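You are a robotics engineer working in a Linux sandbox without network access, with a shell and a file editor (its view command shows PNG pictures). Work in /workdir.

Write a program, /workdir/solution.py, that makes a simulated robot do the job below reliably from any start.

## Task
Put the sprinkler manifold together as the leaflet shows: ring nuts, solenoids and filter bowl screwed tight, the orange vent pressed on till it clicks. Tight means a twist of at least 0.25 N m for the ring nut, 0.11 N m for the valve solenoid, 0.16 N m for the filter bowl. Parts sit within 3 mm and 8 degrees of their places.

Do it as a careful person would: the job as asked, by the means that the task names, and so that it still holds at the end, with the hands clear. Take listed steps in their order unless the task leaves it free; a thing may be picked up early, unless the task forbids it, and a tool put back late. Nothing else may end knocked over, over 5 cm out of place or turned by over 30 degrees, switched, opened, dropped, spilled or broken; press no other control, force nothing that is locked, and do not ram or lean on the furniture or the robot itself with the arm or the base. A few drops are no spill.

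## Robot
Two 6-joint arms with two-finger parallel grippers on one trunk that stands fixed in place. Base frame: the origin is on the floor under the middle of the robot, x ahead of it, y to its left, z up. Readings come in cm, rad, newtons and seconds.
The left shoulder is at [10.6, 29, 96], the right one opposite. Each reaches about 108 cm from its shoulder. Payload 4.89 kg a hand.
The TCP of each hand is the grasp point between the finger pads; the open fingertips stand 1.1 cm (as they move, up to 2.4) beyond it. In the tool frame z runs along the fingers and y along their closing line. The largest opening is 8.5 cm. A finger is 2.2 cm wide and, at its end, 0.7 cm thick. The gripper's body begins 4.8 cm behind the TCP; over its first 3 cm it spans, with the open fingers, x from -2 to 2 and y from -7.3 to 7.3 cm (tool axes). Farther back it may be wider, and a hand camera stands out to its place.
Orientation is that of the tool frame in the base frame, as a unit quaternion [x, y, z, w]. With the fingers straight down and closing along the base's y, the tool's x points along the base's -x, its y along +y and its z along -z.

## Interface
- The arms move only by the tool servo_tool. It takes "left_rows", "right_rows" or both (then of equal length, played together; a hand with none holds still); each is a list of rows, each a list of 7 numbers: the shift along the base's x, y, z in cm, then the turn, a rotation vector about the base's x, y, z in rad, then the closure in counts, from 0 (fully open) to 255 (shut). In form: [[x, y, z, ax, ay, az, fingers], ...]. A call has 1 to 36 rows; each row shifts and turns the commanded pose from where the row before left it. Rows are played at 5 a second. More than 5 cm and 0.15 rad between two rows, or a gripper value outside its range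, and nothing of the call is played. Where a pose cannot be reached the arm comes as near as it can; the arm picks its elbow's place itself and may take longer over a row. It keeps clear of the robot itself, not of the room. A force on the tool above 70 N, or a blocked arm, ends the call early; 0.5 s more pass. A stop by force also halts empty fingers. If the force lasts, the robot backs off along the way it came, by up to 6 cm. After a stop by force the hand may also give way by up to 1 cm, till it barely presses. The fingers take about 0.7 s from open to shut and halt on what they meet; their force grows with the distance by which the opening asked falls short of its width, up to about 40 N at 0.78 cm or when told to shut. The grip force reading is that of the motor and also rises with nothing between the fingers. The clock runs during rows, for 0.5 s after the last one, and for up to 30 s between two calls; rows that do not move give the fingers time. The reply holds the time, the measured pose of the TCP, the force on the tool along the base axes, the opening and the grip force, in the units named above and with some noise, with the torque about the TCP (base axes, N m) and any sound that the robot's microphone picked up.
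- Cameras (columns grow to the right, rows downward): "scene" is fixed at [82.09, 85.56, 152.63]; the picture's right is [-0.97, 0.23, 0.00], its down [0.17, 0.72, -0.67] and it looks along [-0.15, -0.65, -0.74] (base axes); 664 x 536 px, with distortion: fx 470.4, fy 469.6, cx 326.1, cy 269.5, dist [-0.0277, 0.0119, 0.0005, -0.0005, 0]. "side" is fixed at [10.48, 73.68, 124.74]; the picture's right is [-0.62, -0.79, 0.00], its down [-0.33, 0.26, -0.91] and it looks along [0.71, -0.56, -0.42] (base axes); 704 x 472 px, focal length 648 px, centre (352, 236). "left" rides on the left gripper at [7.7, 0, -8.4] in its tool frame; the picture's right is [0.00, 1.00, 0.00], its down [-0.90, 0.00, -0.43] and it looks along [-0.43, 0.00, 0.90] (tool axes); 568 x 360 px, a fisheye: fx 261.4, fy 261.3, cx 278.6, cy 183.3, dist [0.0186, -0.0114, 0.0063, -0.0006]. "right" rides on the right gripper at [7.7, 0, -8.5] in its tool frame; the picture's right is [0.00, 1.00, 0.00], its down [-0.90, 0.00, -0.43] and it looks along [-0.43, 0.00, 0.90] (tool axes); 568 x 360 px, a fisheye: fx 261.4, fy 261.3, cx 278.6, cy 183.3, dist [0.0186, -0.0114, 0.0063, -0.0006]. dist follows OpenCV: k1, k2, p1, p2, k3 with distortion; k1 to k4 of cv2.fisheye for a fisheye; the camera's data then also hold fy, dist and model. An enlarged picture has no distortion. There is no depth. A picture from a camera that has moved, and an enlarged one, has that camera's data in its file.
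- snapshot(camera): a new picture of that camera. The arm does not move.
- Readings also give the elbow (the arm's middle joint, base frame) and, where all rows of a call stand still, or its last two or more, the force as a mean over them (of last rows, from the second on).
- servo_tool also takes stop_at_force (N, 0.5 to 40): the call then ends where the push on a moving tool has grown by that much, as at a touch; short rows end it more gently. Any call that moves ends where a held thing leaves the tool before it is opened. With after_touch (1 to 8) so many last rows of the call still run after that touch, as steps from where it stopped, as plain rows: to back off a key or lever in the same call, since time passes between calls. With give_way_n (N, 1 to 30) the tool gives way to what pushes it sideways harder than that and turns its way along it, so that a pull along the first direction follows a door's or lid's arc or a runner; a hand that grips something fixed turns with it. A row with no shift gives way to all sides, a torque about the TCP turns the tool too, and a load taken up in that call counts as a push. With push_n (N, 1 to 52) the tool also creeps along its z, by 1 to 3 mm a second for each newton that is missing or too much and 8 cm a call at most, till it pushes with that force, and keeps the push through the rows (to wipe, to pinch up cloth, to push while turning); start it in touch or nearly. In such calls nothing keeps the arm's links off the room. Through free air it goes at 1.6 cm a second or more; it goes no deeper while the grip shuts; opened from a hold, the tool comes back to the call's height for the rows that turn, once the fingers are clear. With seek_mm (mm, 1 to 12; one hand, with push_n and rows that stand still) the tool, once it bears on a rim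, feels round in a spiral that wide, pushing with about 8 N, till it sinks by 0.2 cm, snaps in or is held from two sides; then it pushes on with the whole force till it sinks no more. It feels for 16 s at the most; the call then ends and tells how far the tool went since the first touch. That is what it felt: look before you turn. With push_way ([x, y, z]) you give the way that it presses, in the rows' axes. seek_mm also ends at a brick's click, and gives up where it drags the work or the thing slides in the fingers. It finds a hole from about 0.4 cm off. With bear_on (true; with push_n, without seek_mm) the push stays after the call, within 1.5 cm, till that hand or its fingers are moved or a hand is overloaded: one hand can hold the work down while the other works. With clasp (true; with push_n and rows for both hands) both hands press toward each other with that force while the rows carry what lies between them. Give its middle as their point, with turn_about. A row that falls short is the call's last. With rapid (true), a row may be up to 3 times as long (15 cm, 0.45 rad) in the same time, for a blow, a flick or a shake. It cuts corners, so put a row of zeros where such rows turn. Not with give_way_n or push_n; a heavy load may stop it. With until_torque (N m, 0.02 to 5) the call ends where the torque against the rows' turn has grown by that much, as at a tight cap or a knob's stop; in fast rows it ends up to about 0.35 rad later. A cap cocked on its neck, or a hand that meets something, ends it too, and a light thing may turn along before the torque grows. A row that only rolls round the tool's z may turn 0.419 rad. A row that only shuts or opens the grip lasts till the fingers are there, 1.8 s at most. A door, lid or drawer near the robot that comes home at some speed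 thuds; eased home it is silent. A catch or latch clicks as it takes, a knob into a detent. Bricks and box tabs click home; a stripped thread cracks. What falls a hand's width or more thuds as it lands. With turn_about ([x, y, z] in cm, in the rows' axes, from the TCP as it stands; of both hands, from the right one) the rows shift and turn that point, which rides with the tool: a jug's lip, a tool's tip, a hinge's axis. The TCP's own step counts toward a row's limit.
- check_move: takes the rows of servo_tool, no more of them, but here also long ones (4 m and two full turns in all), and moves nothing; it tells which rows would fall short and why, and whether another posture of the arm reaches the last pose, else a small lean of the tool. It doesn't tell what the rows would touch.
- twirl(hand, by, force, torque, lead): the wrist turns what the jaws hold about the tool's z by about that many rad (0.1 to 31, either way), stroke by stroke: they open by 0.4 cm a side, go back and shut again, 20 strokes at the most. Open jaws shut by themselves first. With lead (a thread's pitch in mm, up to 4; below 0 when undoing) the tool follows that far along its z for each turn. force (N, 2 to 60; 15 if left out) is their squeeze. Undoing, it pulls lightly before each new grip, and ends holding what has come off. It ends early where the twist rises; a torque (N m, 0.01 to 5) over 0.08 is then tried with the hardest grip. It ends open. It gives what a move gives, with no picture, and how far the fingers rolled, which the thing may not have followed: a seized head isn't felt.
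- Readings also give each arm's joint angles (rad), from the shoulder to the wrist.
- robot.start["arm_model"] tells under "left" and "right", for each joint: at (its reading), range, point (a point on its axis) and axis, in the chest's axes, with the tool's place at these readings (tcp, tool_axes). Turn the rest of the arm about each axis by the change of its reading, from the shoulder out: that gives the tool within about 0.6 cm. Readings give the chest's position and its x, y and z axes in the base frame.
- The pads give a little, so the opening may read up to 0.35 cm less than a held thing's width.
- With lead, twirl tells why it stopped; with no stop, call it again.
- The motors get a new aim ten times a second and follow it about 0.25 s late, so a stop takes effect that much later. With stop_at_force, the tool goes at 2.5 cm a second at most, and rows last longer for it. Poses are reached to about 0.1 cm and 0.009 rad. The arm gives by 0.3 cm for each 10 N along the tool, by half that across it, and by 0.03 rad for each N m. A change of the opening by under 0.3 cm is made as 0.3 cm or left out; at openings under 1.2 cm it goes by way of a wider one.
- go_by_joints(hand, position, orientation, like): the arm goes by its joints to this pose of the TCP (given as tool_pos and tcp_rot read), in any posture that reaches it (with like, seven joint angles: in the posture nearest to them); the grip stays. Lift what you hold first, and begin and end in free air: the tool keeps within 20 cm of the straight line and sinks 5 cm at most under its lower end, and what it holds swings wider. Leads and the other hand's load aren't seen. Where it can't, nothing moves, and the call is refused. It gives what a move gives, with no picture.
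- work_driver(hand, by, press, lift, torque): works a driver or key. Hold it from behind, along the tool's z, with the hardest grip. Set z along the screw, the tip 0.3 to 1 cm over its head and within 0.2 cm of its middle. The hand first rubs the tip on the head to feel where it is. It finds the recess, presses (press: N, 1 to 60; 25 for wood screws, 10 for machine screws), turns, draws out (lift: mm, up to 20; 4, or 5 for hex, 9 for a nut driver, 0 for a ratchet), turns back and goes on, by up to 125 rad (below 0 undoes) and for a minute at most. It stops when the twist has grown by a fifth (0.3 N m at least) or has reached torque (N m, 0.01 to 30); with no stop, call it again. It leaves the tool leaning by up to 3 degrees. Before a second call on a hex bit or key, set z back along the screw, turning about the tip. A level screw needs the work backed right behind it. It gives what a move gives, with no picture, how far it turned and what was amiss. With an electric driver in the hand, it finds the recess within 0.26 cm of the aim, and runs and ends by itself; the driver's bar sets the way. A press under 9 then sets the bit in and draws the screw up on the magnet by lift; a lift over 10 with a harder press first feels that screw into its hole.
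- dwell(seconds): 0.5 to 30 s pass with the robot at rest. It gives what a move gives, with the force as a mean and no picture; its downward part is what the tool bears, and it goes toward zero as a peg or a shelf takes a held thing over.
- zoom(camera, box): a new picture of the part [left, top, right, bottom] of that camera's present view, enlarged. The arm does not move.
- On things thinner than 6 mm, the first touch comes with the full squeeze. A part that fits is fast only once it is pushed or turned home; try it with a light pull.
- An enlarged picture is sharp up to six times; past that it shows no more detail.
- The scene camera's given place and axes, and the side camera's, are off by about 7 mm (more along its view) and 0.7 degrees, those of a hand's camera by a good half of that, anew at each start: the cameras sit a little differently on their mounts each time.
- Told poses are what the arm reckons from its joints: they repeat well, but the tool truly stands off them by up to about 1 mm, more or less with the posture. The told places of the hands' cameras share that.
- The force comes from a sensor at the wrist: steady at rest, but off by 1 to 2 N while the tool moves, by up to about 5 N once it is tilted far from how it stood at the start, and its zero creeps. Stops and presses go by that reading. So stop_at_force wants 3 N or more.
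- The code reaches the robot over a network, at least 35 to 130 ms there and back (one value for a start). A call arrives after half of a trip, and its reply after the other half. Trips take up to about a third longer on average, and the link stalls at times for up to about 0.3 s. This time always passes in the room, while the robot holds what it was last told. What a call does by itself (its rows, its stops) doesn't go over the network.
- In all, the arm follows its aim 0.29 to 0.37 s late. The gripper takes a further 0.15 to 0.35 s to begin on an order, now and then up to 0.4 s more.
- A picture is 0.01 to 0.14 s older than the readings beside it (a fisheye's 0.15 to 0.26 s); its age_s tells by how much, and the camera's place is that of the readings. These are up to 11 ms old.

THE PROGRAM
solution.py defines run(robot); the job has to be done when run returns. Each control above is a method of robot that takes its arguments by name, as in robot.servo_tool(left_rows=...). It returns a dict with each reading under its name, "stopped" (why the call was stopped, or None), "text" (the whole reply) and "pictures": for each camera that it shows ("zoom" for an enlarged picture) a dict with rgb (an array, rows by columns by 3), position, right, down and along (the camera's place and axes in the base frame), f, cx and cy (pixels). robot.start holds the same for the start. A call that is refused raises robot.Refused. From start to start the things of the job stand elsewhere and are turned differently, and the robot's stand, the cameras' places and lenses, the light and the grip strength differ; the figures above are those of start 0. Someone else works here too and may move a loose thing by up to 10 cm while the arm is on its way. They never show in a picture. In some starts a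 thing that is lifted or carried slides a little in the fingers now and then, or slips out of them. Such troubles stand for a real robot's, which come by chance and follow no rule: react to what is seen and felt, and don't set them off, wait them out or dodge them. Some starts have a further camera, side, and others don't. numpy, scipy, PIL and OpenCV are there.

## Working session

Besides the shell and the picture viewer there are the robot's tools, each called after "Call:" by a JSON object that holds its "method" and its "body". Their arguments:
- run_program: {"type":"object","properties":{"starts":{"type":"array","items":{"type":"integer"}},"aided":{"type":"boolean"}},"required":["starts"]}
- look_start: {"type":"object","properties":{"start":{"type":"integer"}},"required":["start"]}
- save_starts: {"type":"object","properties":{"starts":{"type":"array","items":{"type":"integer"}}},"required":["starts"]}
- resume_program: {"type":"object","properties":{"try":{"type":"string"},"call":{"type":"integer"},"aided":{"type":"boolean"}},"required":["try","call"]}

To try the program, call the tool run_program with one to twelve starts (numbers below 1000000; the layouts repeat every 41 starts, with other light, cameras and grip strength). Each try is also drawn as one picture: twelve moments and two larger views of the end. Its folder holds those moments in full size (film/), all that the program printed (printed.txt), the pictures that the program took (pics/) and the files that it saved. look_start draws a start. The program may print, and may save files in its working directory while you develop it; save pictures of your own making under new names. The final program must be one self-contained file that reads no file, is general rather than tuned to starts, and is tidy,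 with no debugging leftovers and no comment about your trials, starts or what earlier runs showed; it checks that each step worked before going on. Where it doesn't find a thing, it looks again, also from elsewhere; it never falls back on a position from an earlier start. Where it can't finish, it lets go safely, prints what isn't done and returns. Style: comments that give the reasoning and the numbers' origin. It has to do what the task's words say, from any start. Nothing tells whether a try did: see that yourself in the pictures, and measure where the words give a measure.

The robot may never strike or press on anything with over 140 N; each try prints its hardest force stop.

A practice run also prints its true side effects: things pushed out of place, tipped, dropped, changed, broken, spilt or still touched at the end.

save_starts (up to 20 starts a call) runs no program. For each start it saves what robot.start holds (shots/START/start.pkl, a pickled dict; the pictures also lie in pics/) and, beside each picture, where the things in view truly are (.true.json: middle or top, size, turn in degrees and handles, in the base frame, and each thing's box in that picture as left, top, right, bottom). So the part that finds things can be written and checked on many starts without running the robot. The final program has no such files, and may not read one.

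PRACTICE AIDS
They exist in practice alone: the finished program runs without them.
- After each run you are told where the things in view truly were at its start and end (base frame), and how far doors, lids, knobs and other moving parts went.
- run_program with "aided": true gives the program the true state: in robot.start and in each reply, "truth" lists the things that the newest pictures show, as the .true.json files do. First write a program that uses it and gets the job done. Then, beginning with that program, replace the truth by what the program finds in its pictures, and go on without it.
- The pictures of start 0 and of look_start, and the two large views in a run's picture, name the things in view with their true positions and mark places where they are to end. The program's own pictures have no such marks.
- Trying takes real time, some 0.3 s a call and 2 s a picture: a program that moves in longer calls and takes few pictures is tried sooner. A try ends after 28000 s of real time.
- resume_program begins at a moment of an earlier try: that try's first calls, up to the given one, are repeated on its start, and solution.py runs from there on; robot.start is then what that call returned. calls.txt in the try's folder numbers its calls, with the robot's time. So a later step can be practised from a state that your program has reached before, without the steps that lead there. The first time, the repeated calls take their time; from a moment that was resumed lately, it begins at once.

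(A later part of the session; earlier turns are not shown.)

```bash
cd /workdir; cat src/e_grasp.py; cat src/c_bench.py
```

```text
# ---------------------------------------------------------------- choosing grasps

SCANT = 0.6   # the opening to spare in a tight place; with this the fingers fit into a valve's cup
TURNS = np.radians(np.arange(0, 360, 15))


@dataclass
class Grasp:
    arm: Arm
    at: np.ndarray
    axes: np.ndarray
    width: float
    held: Part       # in the tool frame
    for_seat: bool   # or else the part is to be set down in a better way first
    rough: bool = False   # a pinch in a tight place, in which the part may turn


def held_part(kind, height, width, depth, aside=0.0, lean=0.0):
    """A part in the tool frame, gripped at this height of its own, `depth` behind the fingertips."""
    axis = np.array([np.sin(lean), 0, -np.cos(lean)])
    return Part(kind, [aside, 0, fingertip(width) - depth] + (kind.height / 2 - height) * axis, axis)


@functools.cache
def ways_to_hold(kind):
    """(cost, width, part in the tool frame) for each grip in which only the pads meet the part."""
    ways = []
    for depth, aside in itertools.product((1.2, 0.8, 0.45), (0, -0.55, 0.55)):
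        cost = 0.6 * (1.2 - depth) + 0.4 * abs(aside)
        for (rank, (height, width)), lean in itertools.product(enumerate(kind.holds), TURNS):
            held = held_part(kind, height, width, depth, aside, lean)
            x, y, z = held.skin[::3].T
            if not ((np.abs(x) < 1.25) & (np.abs(y) > width / 2 + 0.15) & (z < fingertip(width) + 0.15)).any():
                ways.append((cost + 0.3 * rank, width, held))
        # By its ends it cannot be stood up, but it can be got out of a corner.
        for sign in (-1, 1):
            ways.append((cost, kind.height, Part(kind, np.array([aside, 0, fingertip(kind.height) - depth]),
                                                 np.array([0.0, sign, 0]))))
    return ways


@functools.cache
def ways_to_pinch(kind):
    """Likewise for pinches across any direction, which only serve to get a part out into the open."""
    ways = []
    for depth, lean, skew in itertools.product((0.6, 0.2), TURNS[::2], np.radians(np.arange(-66, 67, 22))):
        axis = turn([0, lean, 0]) @ [0, np.sin(skew), np.cos(skew)]
        x, y, z = Part(kind, np.zeros(3), axis).skin.T
        y = y[(np.abs(x) < 1.25) & (z < depth)]
        width = np.ceil(np.ptp(y) * 5) / 5
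        middle = np.array([0, -(y.min() + y.max()) / 2, fingertip(width) - depth])
        ways.append((1 - depth + abs(np.sin(2 * skew)), width, Part(kind, middle, axis)))
    return ways


def hand_poses(held, goal):
    """Poses of the hand that bring a held part to `goal`, one for each turn about its axis."""
    axes = frame(goal.axis, UP + [1e-3, 0, 0]) @ spin(TURNS) @ frame(held.axis, np.cross([1e-3, 1, 0], held.axis)).T
    return goal.middle - axes @ held.middle, axes


def hindrance(arm, at, axes, width, spare=SPARE, shelter=None):
    """A cost for gripping or letting go in these poses, from reach and from the room for the hand.

    `shelter` is a held part that goes into a cup: what is within its radius can follow it there.
    """
    bench, costs = arm.bench, np.full(len(at), np.inf)
    good = np.flatnonzero(axes[:, 2, 2] < -0.2)   # flatter than that, the wrist would meet the bench
    back = at - APPROACH * axes[..., 2]
    costs[good] = 0.3 * (1 + axes[good, 2, 2])
    for place in (at, back, at + 3 * UP):
        costs[good] += arm.strain(place[good], axes[good]) / 3
        good = np.flatnonzero(np.isfinite(costs))
    gap = min(round(width + spare, 1), WIDEST)
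    points = [own + (fingertip(width) - fingertip(gap)) * np.float32(UP) for own in hand_points(gap)]
    if shelter:
        off_axis = np.linalg.norm(np.cross(points[0] - shelter.middle, shelter.axis), axis=1)
        points[0] = points[0][off_axis > shelter.kind.radius + 0.1]
    for some in np.array_split(good, len(good) // 400 + 1):
        tips, rest = (carried(own, np.float32(at[some]), np.float32(axes[some])) for own in points)
        way = np.float32(back[some] - at[some])[:, None]
        room = np.min([bench.headroom(tips + share * way, bench.near) for share in (0, 0.4, 1)]
                      + [bench.headroom(rest + share * way, bench.roomy) - 0.4 for share in (0, 1)], 0)
        costs[some] += (np.where(room > 0.06, 2.5 * (0.35 - room).clip(0), np.inf)
                        + 0.6 * (0.1 - bench.headroom(tips, bench.roomy)).clip(0, 1)
                        + 0.2 * (0.8 - bench.headroom(rest, bench.wide)).clip(0, 2))
    return costs


def seat_poses(arm, held, width, seat):
    """Poses that hold a part home on its seat, and their cost."""
    at, axes = hand_poses(held, arm.bench.seated(held.kind, seat, held.kind.home))
    above = at + (held.kind.rim + 2 - held.kind.home) * UP
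    return at, axes, hindrance(arm, at, axes, width, SCANT, held) + arm.strain(above, axes)


def settling(kind, tilt):
    """A cost for letting a part go with its axis this far from upright."""
    tipping = np.arctan2(kind.outline[1][0], kind.height / 2)
    if tilt < 0.75 * tipping:
        return 0 if tilt < 0.1 else 1.5 + tilt
    lies_still = kind.height > 2 * kind.radius and abs(tilt - np.pi / 2) < 0.15
    return 4 if lies_still else 5 + tilt + 8 * max(0, tilt - 1.7)   # past its side, it may fall on its head


def setting_down(arm, held, width, spots, costs, urgency, limit=np.inf):
    """The cheapest pose, below `limit`, in which to set a held part down on one of these spots.

    Where the grip does not let it be stood up, it is laid down with its top toward the arm, so
    that the next grip can come from that end; `urgency` weighs against that. Returns the cost
    and the pose.
    """
    lean, best = np.arctan2(held.axis[0], -held.axis[2]), (limit, None, None)
    pitches = np.r_[lean + np.radians([0, -90, 90]), np.radians(np.arange(-75, 76, 15))]
    tilts = angle_between(hand_axes(0 * pitches, pitches) @ held.axis, UP)
    for own, pitch in sorted((urgency * settling(held.kind, tilt), pitch) for tilt, pitch in zip(tilts, pitches)):
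        if own + costs.min(initial=np.inf) >= best[0]:
            break
        axes = hand_axes(TURNS, pitch + 0 * TURNS) if own else hand_poses(held, Part(held.kind, UP, UP))[1]
        # Where the fingertips would touch first, the part has to drop the rest of the way.
        hang = (held.skin @ axes[0, 2]).min()
        drop = max(0, hang + 0.15 - (hand_points(width)[0] @ axes[0, 2]).min())
        at = (spots[:, None] + (drop - hang) * UP - axes @ held.middle * [1, 1, 0]).reshape(-1, 3)
        axes = np.tile(axes, (len(spots), 1, 1))
        total = own + 3 * bool(drop) + 3 * drop + hindrance(arm, at, axes, width) + np.repeat(costs, len(TURNS))
        total += bool(own) * 0.6 * (1 + dot(axes @ held.axis, unit((at - arm.base) * [1, 1, 0])))
        if total.min() < best[0]:
            best = total.min(), at[total.argmin()], axes[total.argmin()]
    return best


def grasps(arm, part, ways, shake, spare=SPARE):
    """For each way to hold a part that works, the cheapest pose: (cost, way, at, axes), cheapest first."""
    found = []
    for axis in [part.axis, -part.axis][:1 + part.kind.either_way_up]:
        for width in {way[1] for way in ways}:
            alike = [way for way in ways if way[1] == width]
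            at, axes = map(np.array, zip(*[hand_poses(way[2], Part(part.kind, part.middle, axis)) for way in alike]))
            costs = hindrance(arm, at.reshape(-1, 3), axes.reshape(-1, 3, 3), width, spare).reshape(len(alike), -1)
            costs += shake(costs.shape)
            found += [(way[0] + cost.min(), way, places[cost.argmin()], turns[cost.argmin()])
                      for way, cost, places, turns in zip(alike, costs, at, axes) if np.isfinite(cost.min())]
    return sorted(found, key=lambda entry: entry[0])


# ---------------------------------------------------------------- the bench and what is on it

def disc(radius):
    size = 2 * round(radius / Bench.CELL) + 1
    return cv2.getStructuringElement(cv2.MORPH_ELLIPSE, (size, size))


class Bench:
    """What is known of the workplace, and a height map of it to keep the hands clear."""

    CELL = 0.2
    LOW, HIGH = np.array([36.0, -60.0]), np.array([126.0, 94.0])   # all that the arms reach of it
    BOARD, HOLDER = 1.2, 2.1   # heights of the parts boards, and of the pegs and rings on them

    def __init__(self):
        self.level = 74.0   # a workbench's height, till it is measured
        self.cells = np.dstack(np.meshgrid(*map(np.arange, self.LOW, self.HIGH, [self.CELL] * 2), indexing="ij"))
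        self.fixed = np.full(self.cells.shape[:2], self.level + 12, np.float32)   # unseen, so keep high
        self.boards = np.zeros(self.fixed.shape, bool)
        self.bare = np.zeros(self.fixed.shape, bool)     # where the pictures show nothing but wood
        self.open = np.zeros(self.fixed.shape)   # how far it is to the leaflet, the rag or an edge
        self.origin, self.yaw = None, 0.0                 # of the manifold
        self.leaflet = None                               # the middle of its foot, and its axes
        self.fitted = []                                  # (kind, seat) of what is on it
        self.loose = []
        self.update()

    def cell(self, points):
        index = ((points[..., :2] - self.LOW) / self.CELL + 0.5).clip(0, np.array(self.fixed.shape) - 1)
        index = index.astype(np.int32)
        return index[..., 0], index[..., 1]

    def on_manifold(self, points):
        return np.asarray(points) @ spin(self.yaw).T + self.origin

    def over_manifold(self, points, margin=0.0):
        local = (points[..., :2] - self.origin[:2]) @ spin(self.yaw)[:2, :2]
        return (np.abs(local) < BASE_SIZE[:2] / 2 + margin).all(-1)

    def seated(self, kind, seat, height):
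        """Such a part upright on its seat, with its underside at this height."""
        return Part(kind, self.on_manifold([*seat, height + kind.height / 2]), UP)

    def manifold_solids(self):
        return MANIFOLD_BODY + [Lathe(kind.outline, (*seat, kind.home)) for kind, seat in self.fitted]

    def covers(self):
        """The manifold's solids in the base frame."""
        return [Lathe(solid.outline, self.on_manifold(solid.at), spin(self.yaw) @ solid.axes[:, 2])
                for solid in self.manifold_solids()]

    @contextlib.contextmanager
    def without(self, part):
        """Leaves a part out of the height map for a while."""
        loose, self.loose = self.loose, [other for other in self.loose if other is not part]
        self.update()
        yield
        self.loose = loose
        self.update()

    def update(self):
        """Draws the height map anew, in three copies that make things wider by different margins."""
        manifold = np.zeros_like(self.fixed)
        if self.origin is not None:
            manifold[self.over_manifold(self.cells)] = self.origin[2] + BASE_SIZE[2]
            skin = self.on_manifold(np.vstack([solid.skin for solid in self.manifold_solids()]))
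            np.maximum.at(manifold, self.cell(skin), skin[:, 2])
        heights = np.maximum(self.fixed, manifold)
        # A part rests no higher than on `bears` and no lower than on `floor`.
        self.bears = cv2.dilate(heights, disc(0.6))
        self.floor = cv2.erode(np.maximum(np.float32(self.level + self.BOARD * self.boards), manifold), disc(0.6))
        for part in self.loose:
            np.maximum.at(heights, self.cell(part.skin), part.skin[:, 2])
        self.heights = heights
        self.near, self.roomy, self.wide = (cv2.dilate(heights, disc(margin)) for margin in (0.2, 0.8, 2.4))

    def unrest(self, kind, middles, axes):
        """A penalty for poses that float or sink into something; small ones for the unusual."""
        points = carried(kind.hoops, middles, frame(axes))
        off = np.maximum(self.headroom(points, self.bears), -self.headroom(points, self.floor))
        return 0.4 * np.maximum(off - 0.15, 0) + 0.15 * (axes[:, 2] < -0.8) + 0.06 * (axes[:, 2] < 0.9995)

    def headroom(self, points, heights):
        """How far the lowest of each set of points is above the height map."""
        return (points[..., 2] - heights[self.cell(points)]).min(-1, initial=np.inf)

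    def commonest_tone(self, views):
        """The tone of the bench's wood: it covers most of the plane that lies before the robot."""
        plane = np.array(list(itertools.product(np.arange(62, 100, 0.5), np.arange(-35, 65, 0.5), [self.level])))
        samples = []
        for view in views:
            rows, columns = view.pick(view.project(plane))
            samples.append(view.tones[:, rows, columns].T[view.clear[rows, columns]])
        samples = np.vstack(samples)
        tone = np.median(samples, 0)
        for width in (0.1, 0.07, 0.05, 0.05):
            tone = np.median(samples[np.linalg.norm((samples - tone)[:, :2], axis=1) < width], 0)
        return tone

    def pixels(self, view, height):
        """Where a picture shows each cell of a level plane."""
        return view.pick(view.project(np.dstack([self.cells, np.full(self.fixed.shape, height)])))

    def plan(self, views, colour, height):
        """A colour's match on a level plane, as a map; the mean of the views that show each cell."""
        total, count = 0, 0
        for view in views:
            pixels = self.pixels(view, height)
            total, count = total + view.match(colour)[pixels], count + view.clear[pixels]
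        return np.float32(total / np.maximum(count, 1)), count > 0

    def find_manifold(self, views):
        """Tries every place and turn for the colours of its marks; returns how well they match."""
        terms = []
        for weight, (colour, marks) in zip((0.55, 0.15, 0.15, 0.15), MANIFOLD_MARKS.items()):
            for kind, seat in self.fitted:
                marks = marks[np.linalg.norm(marks[:, :2] - seat, axis=1) > kind.radius]
            terms.append((weight, marks, cv2.blur(self.plan(views, colour, self.level + marks[:, 2].mean())[0], (5, 5))))
        black = cv2.blur(np.maximum(terms[0][2], 0), (75, 75))[::4, ::4]
        places = self.cells[::4, ::4][black > 0.04]
        best = -1.0
        for yaw in np.radians(np.arange(0, 360, 4)) if len(places) else []:
            scores = sum(weight * match[self.cell(places[:, None] + (marks @ spin(yaw).T)[:, :2])].mean(1)
                         for weight, marks, match in terms)
            if scores.max() > best:
                best, self.origin, self.yaw = scores.max(), np.r_[places[scores.argmax()], self.level], yaw
        return best

    def trim_manifold(self, views, covers=()):
        """The place and turn, within 1.6 cm and 6 degrees of the known ones, at which its edges fit best."""
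        shifts = np.arange(-8, 9) * 0.2
        steps = np.array([(0, 0, 0, 0), *itertools.product(shifts, shifts, [0], np.radians(np.arange(-6, 7)))])
        poses = np.r_[self.origin, self.yaw] + steps
        return poses[edge_support(self.manifold_solids(), poses[:, :3], spin(poses[:, 3]), views, 0.5, covers).argmax()]

    def fit_manifold(self, views, covers=()):
        """Measures the manifold's pose anew; returns it, and the share of its edges that were met."""
        def pose(x, view):
            return x[:3], spin(x[3]), view.camera.error

        x, quality = fit_edges(self.manifold_solids(), pose, np.r_[self.origin, self.yaw], (0.5, 0.5, 0.05, 0.05),
                               views, (0.3, 0.2, 0.12, 0.08), 0.25, covers, self.trim_manifold(views, covers))
        return x[:3], x[3], quality

    def map_fixtures(self, views):
        """Enters the bench's front edge, the boards with their holders, and the larger clutter."""
        def without_specks(mask, radius):
            return cv2.morphologyEx(np.uint8(mask), cv2.MORPH_OPEN, disc(radius))

        wood, seen = self.plan(views, "wood", self.level)
        self.fixed[:] = self.level
        brown = self.plan(views, "board", self.level + self.BOARD)[0]
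        boards = self.find_boards(brown)
        pale = without_specks(self.plan(views, "wood", self.level + self.HOLDER)[0] > 0, 0.2)
        holders = cv2.morphologyEx(pale & cv2.erode(boards, disc(2)), cv2.MORPH_CLOSE, disc(1))
        self.boards = boards > 0
        self.bare = without_specks(np.where(self.boards, brown, wood) <= 0, 0.6) == 0
        self.fixed[self.boards] += self.BOARD
        self.fixed[holders > 0] = self.level + self.HOLDER

        # No part is 7 cm across, so any larger patch that is not wood is clutter. Its height is
        # not seen; a heap that rises 2 in 1 from its outline covers the rag, which is 14 cm high.
        clutter = without_specks((wood <= 0) & (boards == 0) & ~self.over_manifold(self.cells, 0.5), 3.5)
        clutter[:, :20] = clutter[:, -20:] = clutter[-60:] = 1
        clutter = cv2.morphologyEx(clutter, cv2.MORPH_CLOSE, disc(3))
        front = np.argmax((wood > 0).sum(1) > 0.5 * np.maximum(seen.sum(1), 100))
        clutter[:front] = 1
        self.open = cv2.distanceTransform(1 - clutter, cv2.DIST_L2, 5) * self.CELL
        clutter[:front] = 0
        self.fixed += np.minimum(2 * self.CELL * cv2.distanceTransform(clutter, cv2.DIST_L2, 5), 15)
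        self.fixed[:max(front - round(2 / self.CELL), 0)] = 0

        foot, axes = self.leaflet
        behind, along = np.moveaxis((self.cells - foot[:2]) @ axes[:2, :2], -1, 0)
        slope = ((behind + 0.7) / np.tan(LEAFLET_LEAN)).clip(0, LEAFLET_SIZE[1])
        under = (slope > 0) & (np.abs(along) < LEAFLET_SIZE[0] / 2 + 1.5)
        self.fixed[under] = self.level + slope[under]
        self.open[under] = 0

    def find_boards(self, brown):
        """A map of the two parts boards: rectangles with brown just inside and none just outside."""
        def outline(margin):
            corners = np.array([(1, 1), (1, -1), (-1, -1), (-1, 1)]) * (np.array(BOARD_SIZE) / 2 + margin)
            return np.linspace(corners, np.roll(corners, 1, 0), 16, endpoint=False).reshape(-1, 2)

        boards, filled = np.zeros(brown.shape, np.uint8), cv2.blur(brown, (110, 110))
        shifts = np.array(list(itertools.product(np.arange(-3, 3.1, self.CELL), repeat=2)))
        for _ in range(2):
            peak = np.unravel_index(filled.argmax(), filled.shape)
            if filled[peak] < 0:
                break
            places, best = self.cells[peak] + shifts[:, None], -np.inf
            for axes in spin(np.radians(np.arange(-30, 31)))[:, :2, :2]:
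                scores = sum(-np.sign(margin) * brown[self.cell(places + outline(margin) @ axes.T)].mean(1)
                             for margin in (-0.6, -0.15, 0.15, 0.6))
                if scores.max() > best:
                    best, corners = scores.max(), places[scores.argmax()] + outline(0)[:4] @ axes.T
            cv2.fillConvexPoly(boards, np.c_[self.cell(corners)[::-1]], 1)
            cv2.circle(filled, peak[::-1], 110, -1, -1)
        return boards

    def find_leaflet(self, views):
        """Finds the leaflet's foot: a straight line with paper behind it, and wood before and beside it."""
        wood, paper = (cv2.blur(self.plan(views, colour, self.level)[0], (3, 3)) for colour in ("wood", "grey"))
        half = LEAFLET_SIZE[0] / 2
        sheet = np.array(list(itertools.product((0.3, 0.6, 1.5, 3), np.linspace(0.5 - half, half - 0.5, 15))))
        around = np.array(list(itertools.product((-0.4, -1.2), np.linspace(-half, half, 15)))
                          + list(itertools.product((0, 0.5, 1), (-half - 2, -half - 1, half + 1, half + 2))))
        places = self.cells[::2, ::5][self.cells[::2, 0, 0] > self.origin[0] + 8, 30:-30].reshape(-1, 1, 2)
        best = -np.inf
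        for axes in spin(np.radians(np.arange(-36, 37, 1.5))):
            scores = (wood[self.cell(places + around @ axes[:2, :2].T)].mean(1)
                      + paper[self.cell(places + sheet @ axes[:2, :2].T)].mean(1))
            if scores.max() > best:
                best, self.leaflet = scores.max(), (np.r_[places[scores.argmax(), 0], self.level], axes)

    def hide_leaflet(self, view):
        """Its pictures of the parts must not be taken for parts."""
        foot, axes = self.leaflet
        half, top = LEAFLET_SIZE[0] / 2 + 1, LEAFLET_SIZE[1] * turn([0, LEAFLET_LEAN, 0])[:, 2]
        grid = [share * top + [-0.4, side, 0] for share in np.linspace(0, 1, 5) for side in (-half, 0, half)]
        view.hide(np.array(grid) @ axes.T + foot)

    def find_parts(self, views, kinds, random):
        """Enters the loose parts that wide pictures show beside the manifold, the surest first.

        Large kinds go first, lest a piece of one be taken for a small part.
        """
        found = []
        for kind in sorted(kinds, key=lambda kind: -kind.area):
            area = (self.open > 0.8) & ~self.over_manifold(self.cells)
            for part in (part for match, part in found if match > 1):
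                area[self.cell(part.skin)] = False
            heights = np.arange(1, kind.height + self.BOARD, 1.4)
            found += self.sightings(kind, views, kind.paint[0][1], heights, area, random)
        # Where two readings take up the same room, the one that explains more stands.
        kept = []
        for match, part in sorted(found, key=lambda entry: -entry[0] * entry[1].kind.area ** 0.3):
            if not self.over_manifold(part.middle) and not any(overlap(part, other) for _, other in kept):
                kept.append((match, part))
        self.loose = [part for _, part in sorted(kept, key=lambda entry: -entry[0])]
        self.update()

    def strays(self, kind, views, random):
        """Guesses at a part that has fallen onto the manifold, which has many of the parts' colours."""
        colour = next(colour for _, colour in kind.paint if colour != "black")
        found = self.sightings(kind, views, colour, np.arange(3, 9, 1.4), self.over_manifold(self.cells, 0.5), random)
        fitted = [self.seated(other, seat, other.home) for other, seat in self.fitted if other is kind]
        return [part for _, part in sorted(found, key=lambda entry: -entry[0])
                if not any(overlap(part, other) for other in fitted)][:3]

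    def sightings(self, kind, views, colour, heights, area, random):
        """(match, part) for the few places where all pictures agree on a small patch of this colour."""
        size, found = np.sqrt(kind.area) / self.CELL, []
        patches = [self.plan(views, colour, self.level + height)[0].clip(0, 1) * area for height in heights]
        responses = [cv2.GaussianBlur(patch, (0, 0), 0.3 * size) - cv2.GaussianBlur(patch, (0, 0), 0.9 * size)
                     for patch in patches]
        response, layer = np.max(responses, 0) * area, np.argmax(responses, 0)
        for _ in range(len(kind.seats) + 4):
            peak = np.unravel_index(response.argmax(), response.shape)
            near = np.r_[self.cells[peak], self.level + (heights[layer[peak]] + heights[0] + 1) / 2]
            showing = [view for view in views if view.clear[view.pick(view.project(near))]]
            if response[peak] > 0.05 and showing:
                part = search_colours(kind, showing, near, ALL_WAYS, 1.2, 0.45, self.unrest, random)[0]
                part, edges = fit_part(part, showing)
                match = edges + colour_quality(part, showing)   # 1 to 1.6 for most parts, 0.5 for a dark one
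                if match > 0.45 and edges > 0.3 and self.open[self.cell(part.middle)] > 0.8:
                    found.append((match, part))
            cv2.circle(response, peak[::-1], int(0.9 * size), 0, -1)
        return found

    def spots(self, radius):
        """Level, bare places for a thing of this radius, and a cost that falls with the room round them."""
        steps = cv2.morphologyEx(self.heights, cv2.MORPH_GRADIENT, disc(self.CELL)) > 0.3
        level = self.bare & ~steps & ~self.over_manifold(self.cells, 0.5)
        room = cv2.distanceTransform(np.uint8(level), cv2.DIST_L2, 5) * self.CELL - radius
        costs = 1.5 / room.clip(0.1, 4) + 0.12 * (13 - self.open).clip(0)
        good = ((room > 0.6) & (self.open > 5))[::5, ::5]
        return np.dstack([self.cells, self.heights])[::5, ::5][good], costs[::5, ::5][good]


def overlap(a, b):
    """Whether a good share of one part lies within the other's outer bounds."""
    def share(a, b):
        local = (a.skin[::7] - b.middle) @ frame(b.axis)
        return np.mean((np.hypot(local[:, 0], local[:, 1]) < b.kind.radius + 0.2)
                       & (np.abs(local[:, 2]) < b.kind.height / 2 + 0.2))

    return np.linalg.norm(a.middle - b.middle) < 7 and max(share(a, b), share(b, a)) > 0.3
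```

```bash
cd /workdir; cat src/d_arm.py
```

```text
# ---------------------------------------------------------------- the arms

FINGERS_DOWN = np.diag([-1.0, 1.0, -1.0])   # with the camera on the robot's side
JOINTS = [0, 1, 3, 4, 5, 6]                 # the third of the seven readings is no joint
APPROACH = 4.0   # the last stretch to a grasp, and the first away from it, runs along the fingers
SPARE = 1.1      # how much wider than the part the fingers are on that stretch


def hand_axes(yaw, pitch):
    """Fingers down, turned by `yaw`; a pitch below 0 swings them away from the camera's side."""
    return spin(yaw) @ FINGERS_DOWN @ turn(np.multiply.outer(pitch, [0, 1.0, 0]))


class Arm:
    """One arm with its gripper and camera. The right one is the left one's mirror image."""

    def __init__(self, robot, side, bench):
        self.robot, self.side, self.bench = robot, side, bench
        self.reply = robot.start
        self.camera = Camera(robot.start["pictures"][side], self.reading("tool_pos"), self.axes)
        self.closure = 0
        self.load, self.width = None, 0.0   # the held part, in the tool frame, and its width at the pads
        self.clicked = False
        self.aim = self.at, self.axes

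        model = robot.start["arm_model"][side]
        points, axes, self.limits = (np.array(model[key])[JOINTS] for key in ("point", "axis", "range"))
        chest = np.array(robot.start["chest axes"])
        self.base = robot.start["chest position"] + points[0] @ chest
        self.own_axes = chest.T * [1, np.sign(points[0, 1]), 1]
        self.upper, self.fore = np.linalg.norm(np.cross(np.diff(points[1:4], axis=0), axes[1]), axis=1)
        self.offset = abs((points[5] - points[0]) @ axes[1])
        self.link = abs((points[5] - points[4]) @ axes[4])
        self.hand = abs((model["tcp"] - points[4]) @ axes[5])

    def reading(self, name):
        return np.array(self.reply[f"{self.side}_{name}"], float)

    @property
    def at(self):
        return self.reading("tool_pos") + self.axes @ self.camera.tool_error

    @property
    def axes(self):
        return Rotation.from_quat(self.reading("tcp_rot")).as_matrix()

    @property
    def gap(self):
        return float(self.reading("finger_gap"))

    @property
    def joints(self):
        return self.reading("joint angles")[JOINTS]

    # ---- kinematics, in the posture with the elbow up

    def solve(self, at, axes):
        """Joint angles for poses of the TCP; NaN where one is out of reach or near a joint's end."""
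        x, z = axes[..., 0] @ self.own_axes, axes[..., 2] @ self.own_axes
        wrist = (at - self.base) @ self.own_axes - self.hand * z
        with np.errstate(invalid="ignore"):
            heading = (np.arctan2(wrist[..., 1], wrist[..., 0])
                       + np.arcsin(self.offset / np.hypot(wrist[..., 0], wrist[..., 1]).clip(self.offset)))
            out, across = np.moveaxis(spin(heading), -1, 0)[:2]
            link = unit(np.cross(z, across))
            end = wrist - self.link * link
            ahead, high = dot(end, out), end[..., 2]
            elbow = np.arccos((ahead ** 2 + high ** 2 - self.upper ** 2 - self.fore ** 2)
                              / (2 * self.upper * self.fore))
            shoulder = np.arctan2(ahead, high) - np.arctan2(self.fore * np.sin(elbow),
                                                            self.upper + self.fore * np.cos(elbow))
            joints = np.stack([-heading, shoulder, elbow, shoulder + elbow + np.arctan2(link[..., 2], dot(link, out)),
                               np.pi / 2 + np.arcsin(dot(z, across)),
                               np.arctan2(dot(np.cross(link, x), z), -dot(link, x))], -1)
        good = ((joints > self.limits[:, 0] + 0.07) & (joints < self.limits[:, 1] - 0.07)).all(-1)
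        good &= np.abs(dot(z, across)) < 0.88   # beyond, two wrist axes line up and whip round
        return np.where(good[..., None], joints, np.nan)

    def forward(self, joints):
        """The TCP's place and axes, and the middles of the bulky wrist joints."""
        out, across = np.moveaxis(spin(-joints[..., 0]), -1, 0)[:2]
        shoulder, elbow, pitch, swing, roll = np.moveaxis(joints[..., None], -2, 0)[1:]
        slope = shoulder + elbow
        end = (self.upper * (np.sin(shoulder) * out + np.cos(shoulder) * UP)
               + self.fore * (np.sin(slope) * out + np.cos(slope) * UP))
        link = np.cos(slope - pitch) * out - np.sin(slope - pitch) * UP
        z = np.sin(swing) * np.cross(across, link) - np.cos(swing) * across
        x = np.sin(roll) * np.cross(z, link) - np.cos(roll) * link
        wrist = end - self.offset * across + self.link * link
        points = np.stack([wrist + self.hand * z, end, wrist - self.link * link, wrist], -2)
        points = points @ self.own_axes.T + self.base
        x, z = x @ self.own_axes.T, z @ self.own_axes.T
        return points[..., 0, :], np.stack([x, np.cross(z, x), z], -1), points[..., 1:, :]

    def wrist_room(self, joints):
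        """How far balls of 7 cm round the wrist joints are above the bench and its things."""
        shell = np.r_[[-7 * UP], 5 * circle(6) - 5 * UP]
        points = self.forward(joints)[2][..., None, :] + shell
        return self.bench.headroom(points, self.bench.wide).min(-1)

    def strain(self, at, axes):
        """A cost for poses: more toward full stretch and the roll's ends, endless in impossible ones."""
        joints = self.solve(at, axes) if len(at) else np.zeros((0, 6))
        good = ~np.isnan(joints[:, 0])
        if good.any():
            good[good] = self.wrist_room(joints[good]) > 0
        return np.where(good, 2 * np.maximum(0, 0.45 - joints[:, 2]) + 0.03 * joints[:, 5] ** 2, np.inf)

    # ---- moving

    def call(self, control, **arguments):
        try:
            self.reply = getattr(self.robot, control)(**arguments)
        except self.robot.Refused as refusal:
            raise Setback(f"the robot refused: {refusal}") from refusal
        self.aim = self.at, self.axes
        self.clicked |= "heard: snap" in self.reply["text"]
        return self.reply["stopped"]

    def play(self, places, axes, still=0, **options):
        """Goes through these poses; returns why it was stopped, if it was."""
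        places, axes = np.r_[[self.aim[0]], places], np.r_[[self.aim[1]], axes]
        shifts = np.diff(places - axes @ self.camera.tool_error, axis=0)
        rows = np.r_[np.c_[shifts, turn_between(axes[:-1], axes[1:])], np.zeros((still, 6))]
        rows = [row + [self.closure] for row in rows.tolist()]
        for first in range(0, len(rows), 36):
            stopped = self.call("servo_tool", **{f"{self.side}_rows": rows[first:first + 36]}, **options)
            if stopped:
                return stopped
        # Rows add to the commanded pose, round which the arm settles within about 1 mm. Going
        # on from the readings alone would add that scatter to the next move.
        miss, twist = self.at - places[-1], turn_between(axes[-1], self.axes)
        if np.linalg.norm(miss) < 0.25 and np.linalg.norm(twist) < 0.02:
            self.aim = places[-1] + 0.3 * miss, turn(0.3 * twist) @ axes[-1]
        return None

    def glide(self, at, axes=None, step=3.0, still=0, **options):
        """Moves the TCP along a straight line."""
        start, start_axes = self.aim
        twist = np.zeros(3) if axes is None else turn_between(start_axes, axes)
        count = int(max(np.linalg.norm(at - start) / step, np.linalg.norm(twist) / 0.12)) + 1
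        shares = np.arange(1, count + 1)[:, None] / count
        return self.play(start + shares * (at - start), turn(shares * twist) @ start_axes, still, **options)

    def swing(self, start, goal, step):
        """Poses along a straight way in joint angles, at most `step` and 0.135 rad apart (0.15 is the limit)."""
        for count in itertools.count(max(1, int(np.abs(goal - start).max() / 0.15))):
            joints = np.linspace(start, goal, count + 1)
            at, axes, _ = self.forward(joints)
            if (np.linalg.norm(np.diff(at, axis=0), axis=1).max() < step
                    and np.linalg.norm(turn_between(axes[:-1], axes[1:]), axis=1).max() < min(0.135, step / 15)):
                return joints, at, axes

    def raised(self, at, axes, height):
        """A place at least this high over `at`, drawn toward the shoulder as far as reach demands."""
        inward = unit((self.base - at) * [1, 1, 0])
        places = np.r_[at[:2], max(at[2], height)] + np.arange(0, 30, 0.5)[:, None] * inward
        joints = self.solve(places, np.broadcast_to(axes, (len(places), 3, 3)))
        first = np.argmax(~np.isnan(joints[:, 0]))
        return places[first], joints[first]

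    def route(self, at, axes, step):
        """Poses from over the hand's to over this one, as low as is safe, and the room to spare at each."""
        outline, lowest = np.vstack(hand_points(round(self.gap, 1))), 0
        if self.load:
            outline = np.r_[outline, self.load.skin[::9]]
        elif np.linalg.norm((at - self.at)[:2]) > 6:
            # Parts may have been moved unseen, so the empty hand passes over the tallest of them anywhere.
            lowest = self.bench.level + self.bench.BOARD + BOWL.height + 0.5
        for height in np.arange(min(self.at[2], at[2]), 118, 1.5):
            (leave, start), (arrive, goal) = self.raised(*self.aim, height), self.raised(at, axes, height)
            if np.isnan(start[0]):
                start = self.joints
            if np.isnan(goal[0]):
                continue
            joints, places, turns = self.swing(start, goal, step)
            # The model is a few mm off the readings; both ends are bent onto the poses that are meant.
            shares = np.linspace(0, 1, len(places))[:, None]
            places = places + (1 - shares) * (leave - places[0]) + shares * (arrive - places[-1])
            turns = turn((1 - shares) * turn_between(turns[0], self.aim[1])) @ turns
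            swept = carried(outline, places, turns)
            room = np.minimum(self.bench.headroom(swept, self.bench.wide) - 1.5, self.wrist_room(joints))
            if room.min() > 0 and swept[..., 2].min() > lowest:
                return places, turns, room
        raise Setback("no free way for the arm")

    def travel(self, at, axes, still=0):
        """Goes up, across and down to a pose.

        A part is carried slowly and hugs what lies below: if it falls, it neither flies nor rolls far.
        """
        step = 1.3 if self.load else 4.3
        places, turns, room = self.route(at, axes, step)
        if self.load:
            needs, count = places[:, 2] - room, np.arange(len(places))
            needs[[0, -1]] = np.maximum(needs[[0, -1]], [self.aim[0][2], at[2]])
            low = np.c_[places[:, :2], (needs - step * np.abs(count - count[:, None])).max(1)]
            if not np.isnan(self.solve(low, turns)).any():
                places = low
        if np.linalg.norm(places[0] - self.aim[0]) > 0.3:
            self.expect_free(self.glide(places[0], step=min(step, 3)))
        there = np.linalg.norm(places[-1] - at) < 0.01
        self.expect_free(self.play(places[1:], turns[1:], still * there))
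        if not there:
            stopped = self.glide(at, axes, 0.6, still, stop_at_force=10)
            if stopped:
                self.glide(places[-1], step=1.3)
            self.expect_free(stopped)

    def expect_free(self, stopped):
        if self.load and (self.gap < self.width - 0.45 or "left the tool" in str(stopped)):
            self.load = None
            raise Setback("the part slipped out of the fingers")
        if stopped:
            raise Setback(f"the {self.side} arm was stopped: {stopped}")

    def grip(self, gap):
        """Sets the opening; 0 squeezes with full force."""
        closure = int(np.clip(255 * (1 - gap / WIDEST), 0, 255))
        if closure != self.closure or abs(self.gap - gap) > 0.3:
            self.closure = closure
            self.glide(self.aim[0], still=1)

    def squeeze(self):
        self.grip(0)
        if abs(self.gap - self.width) > 0.4:
            self.let_go()
            raise Setback("the fingers did not close on what they were meant to")

    def let_go(self, spare=SPARE):
        """Opens a little, and draws back along the fingers."""
        self.grip(self.width + spare)
        self.load = None
        self.glide(self.aim[0] - APPROACH * self.axes[:, 2], step=0.8)

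    def lower(self, distance):
        """Goes down till the held part touches. At 0.6 cm a second the late stop adds some 6 N."""
        self.glide(self.aim[0] - distance * UP, step=0.12, stop_at_force=4)
        self.expect_free(None)

    def twist(self, readings):
        """The mean torque about the vertical, at rest; one reading is 0.03 N m uncertain."""
        values = [self.reading("moment")[2]]
        while len(values) < readings:
            self.call("dwell", seconds=0.5)
            values.append(self.reading("moment")[2])
        return np.mean(values)

    def park(self):
        """Waits high up before its own shoulder, out of the other arm's way and sight."""
        place = self.base + self.own_axes @ [46, 2, 12]
        if np.linalg.norm(self.at - place) > 2:
            self.travel(place, FINGERS_DOWN)

    # ---- looking

    def zoom(self, box):
        picture = self.robot.zoom(camera=self.side, box=[int(round(edge)) for edge in box])["pictures"]["zoom"]
        return View(picture, self.camera)

    def look(self, point, radius):
        """An enlarged picture of a ball round `point`. The lens maps angles evenly to pixels."""
        camera = self.camera
        local = ((point - self.at) @ self.axes - camera.at) @ camera.axes
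        centre = unit(local[:2]) * angle_between(local, UP) * camera.focal + camera.centre
        half = min(camera.focal * np.arctan(radius / np.linalg.norm(local)), 160)
        centre = centre.clip(half, camera.size - half)
        return self.zoom(np.r_[centre - half, centre + half]).hide_hand(self.gap)

    def measure_load(self):
        """Sees how the part lies in the fingers, in which it may slide; returns the picture."""
        view = self.look(self.load.carried(self.at, self.axes).middle, self.load.kind.size + 1.5)
        part, match = fit_held(self.load, view, min(1, self.gap / self.width))
        if match > 0.3:   # 0.5 to 0.9 where it fits
            self.load = part
        return view

    def viewpoints(self, point, distance, yaws, pitches, aside=0.0, above=0.2):
        """Poses that show `point` so many rad off the picture's middle, and their cost."""
        axes = hand_axes(yaws, pitches)
        sight = self.camera.axes @ unit([np.tan(aside), -np.tan(above), 1])
        at = point - dot(axes, (self.camera.at + np.multiply.outer(distance, sight))[..., None, :])
        room = self.bench.headroom(carried(np.vstack(hand_points(WIDEST)), at, axes), self.bench.wide)
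        return at, axes, self.strain(at, axes) + np.where(room > 1.5, 0, np.inf)

    def visit(self, at, axes, point, radius):
        # A picture is up to 0.26 s old and the arm 0.37 s late, hence the rows that stand still.
        self.travel(at, axes, still=3)
        return self.look(point, radius)

    def heading(self, point):
        return np.arctan2(point[..., 1] - self.base[1], point[..., 0] - self.base[0])

    def look_closely(self, point, radius, turned=0.0):
        """Three pictures, about 35 degrees apart, from a hand turned by about `turned`."""
        self.grip(WIDEST)
        turns, pitches = np.array(list(itertools.product(np.arange(-2.4, 2.5, 0.4), (0, -0.2, -0.4, -0.6, -0.8)))).T
        for distance in (22, 27, 33):
            sets = [self.viewpoints(point, distance, self.heading(point) + turns, pitches, *offsets)
                    for offsets in ((-0.3, 0.0), (0.3, 0.0), (0.0, 0.42))]
            costs = sum(cost for _, _, cost in sets) + np.abs(turns - turned) - 2 * pitches
            best = costs.argmin()
            if np.isfinite(costs[best]):
                return [self.visit(at[best], axes[best], point, radius) for at, axes, _ in sets]
        raise Setback("no place to look from")

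    def look_round(self, point, radius):
        """Up to six pictures with the hand turned and tilted in ways as different as reach allows."""
        turns, pitches, distances = np.array(list(itertools.product(
            np.arange(-2.1, 2.2, 0.35), (0.3, 0, -0.3, -0.6, -0.8), (24, 30)))).T
        at, axes, costs = self.viewpoints(point, distances, self.heading(point) + turns, pitches)
        at, axes, turns = (values[np.isfinite(costs)] for values in (at, axes, turns))
        chosen = [np.abs(turns).argmin()]
        while len(chosen) < min(6, len(at)):
            apart = [np.linalg.norm(axes - axes[i], axis=1) @ [1, 1, 2.5] for i in chosen]
            chosen.append(np.min(apart, 0).argmax())
        return [self.visit(at[i], axes[i], point, radius) for i in sorted(chosen, key=lambda i: turns[i])]

    def survey(self, shift=0.0):
        """Wide pictures of this arm's half of the bench, from 40 cm above it."""
        self.grip(WIDEST)
        places = {"left": [(84, 62), (72, 48), (82, 34), (72, 18)], "right": [(80, -26), (70, -12), (72, 4)]}
        views = []
        for x, y in places[self.side]:
            at = self.raised(np.array([x - abs(shift), y + shift, 0]), FINGERS_DOWN, self.bench.level + 31)[0]
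            self.travel(at, FINGERS_DOWN, still=3)
            views.append(self.zoom([self.camera.centre[0] - 160, 0, self.camera.centre[0] + 160, 320]))
        if self.camera.wood is None:
            self.camera.align_to_pads(views)
            self.camera.wood = self.bench.commonest_tone(views)
        return [view.hide_hand(WIDEST) for view in views]
```

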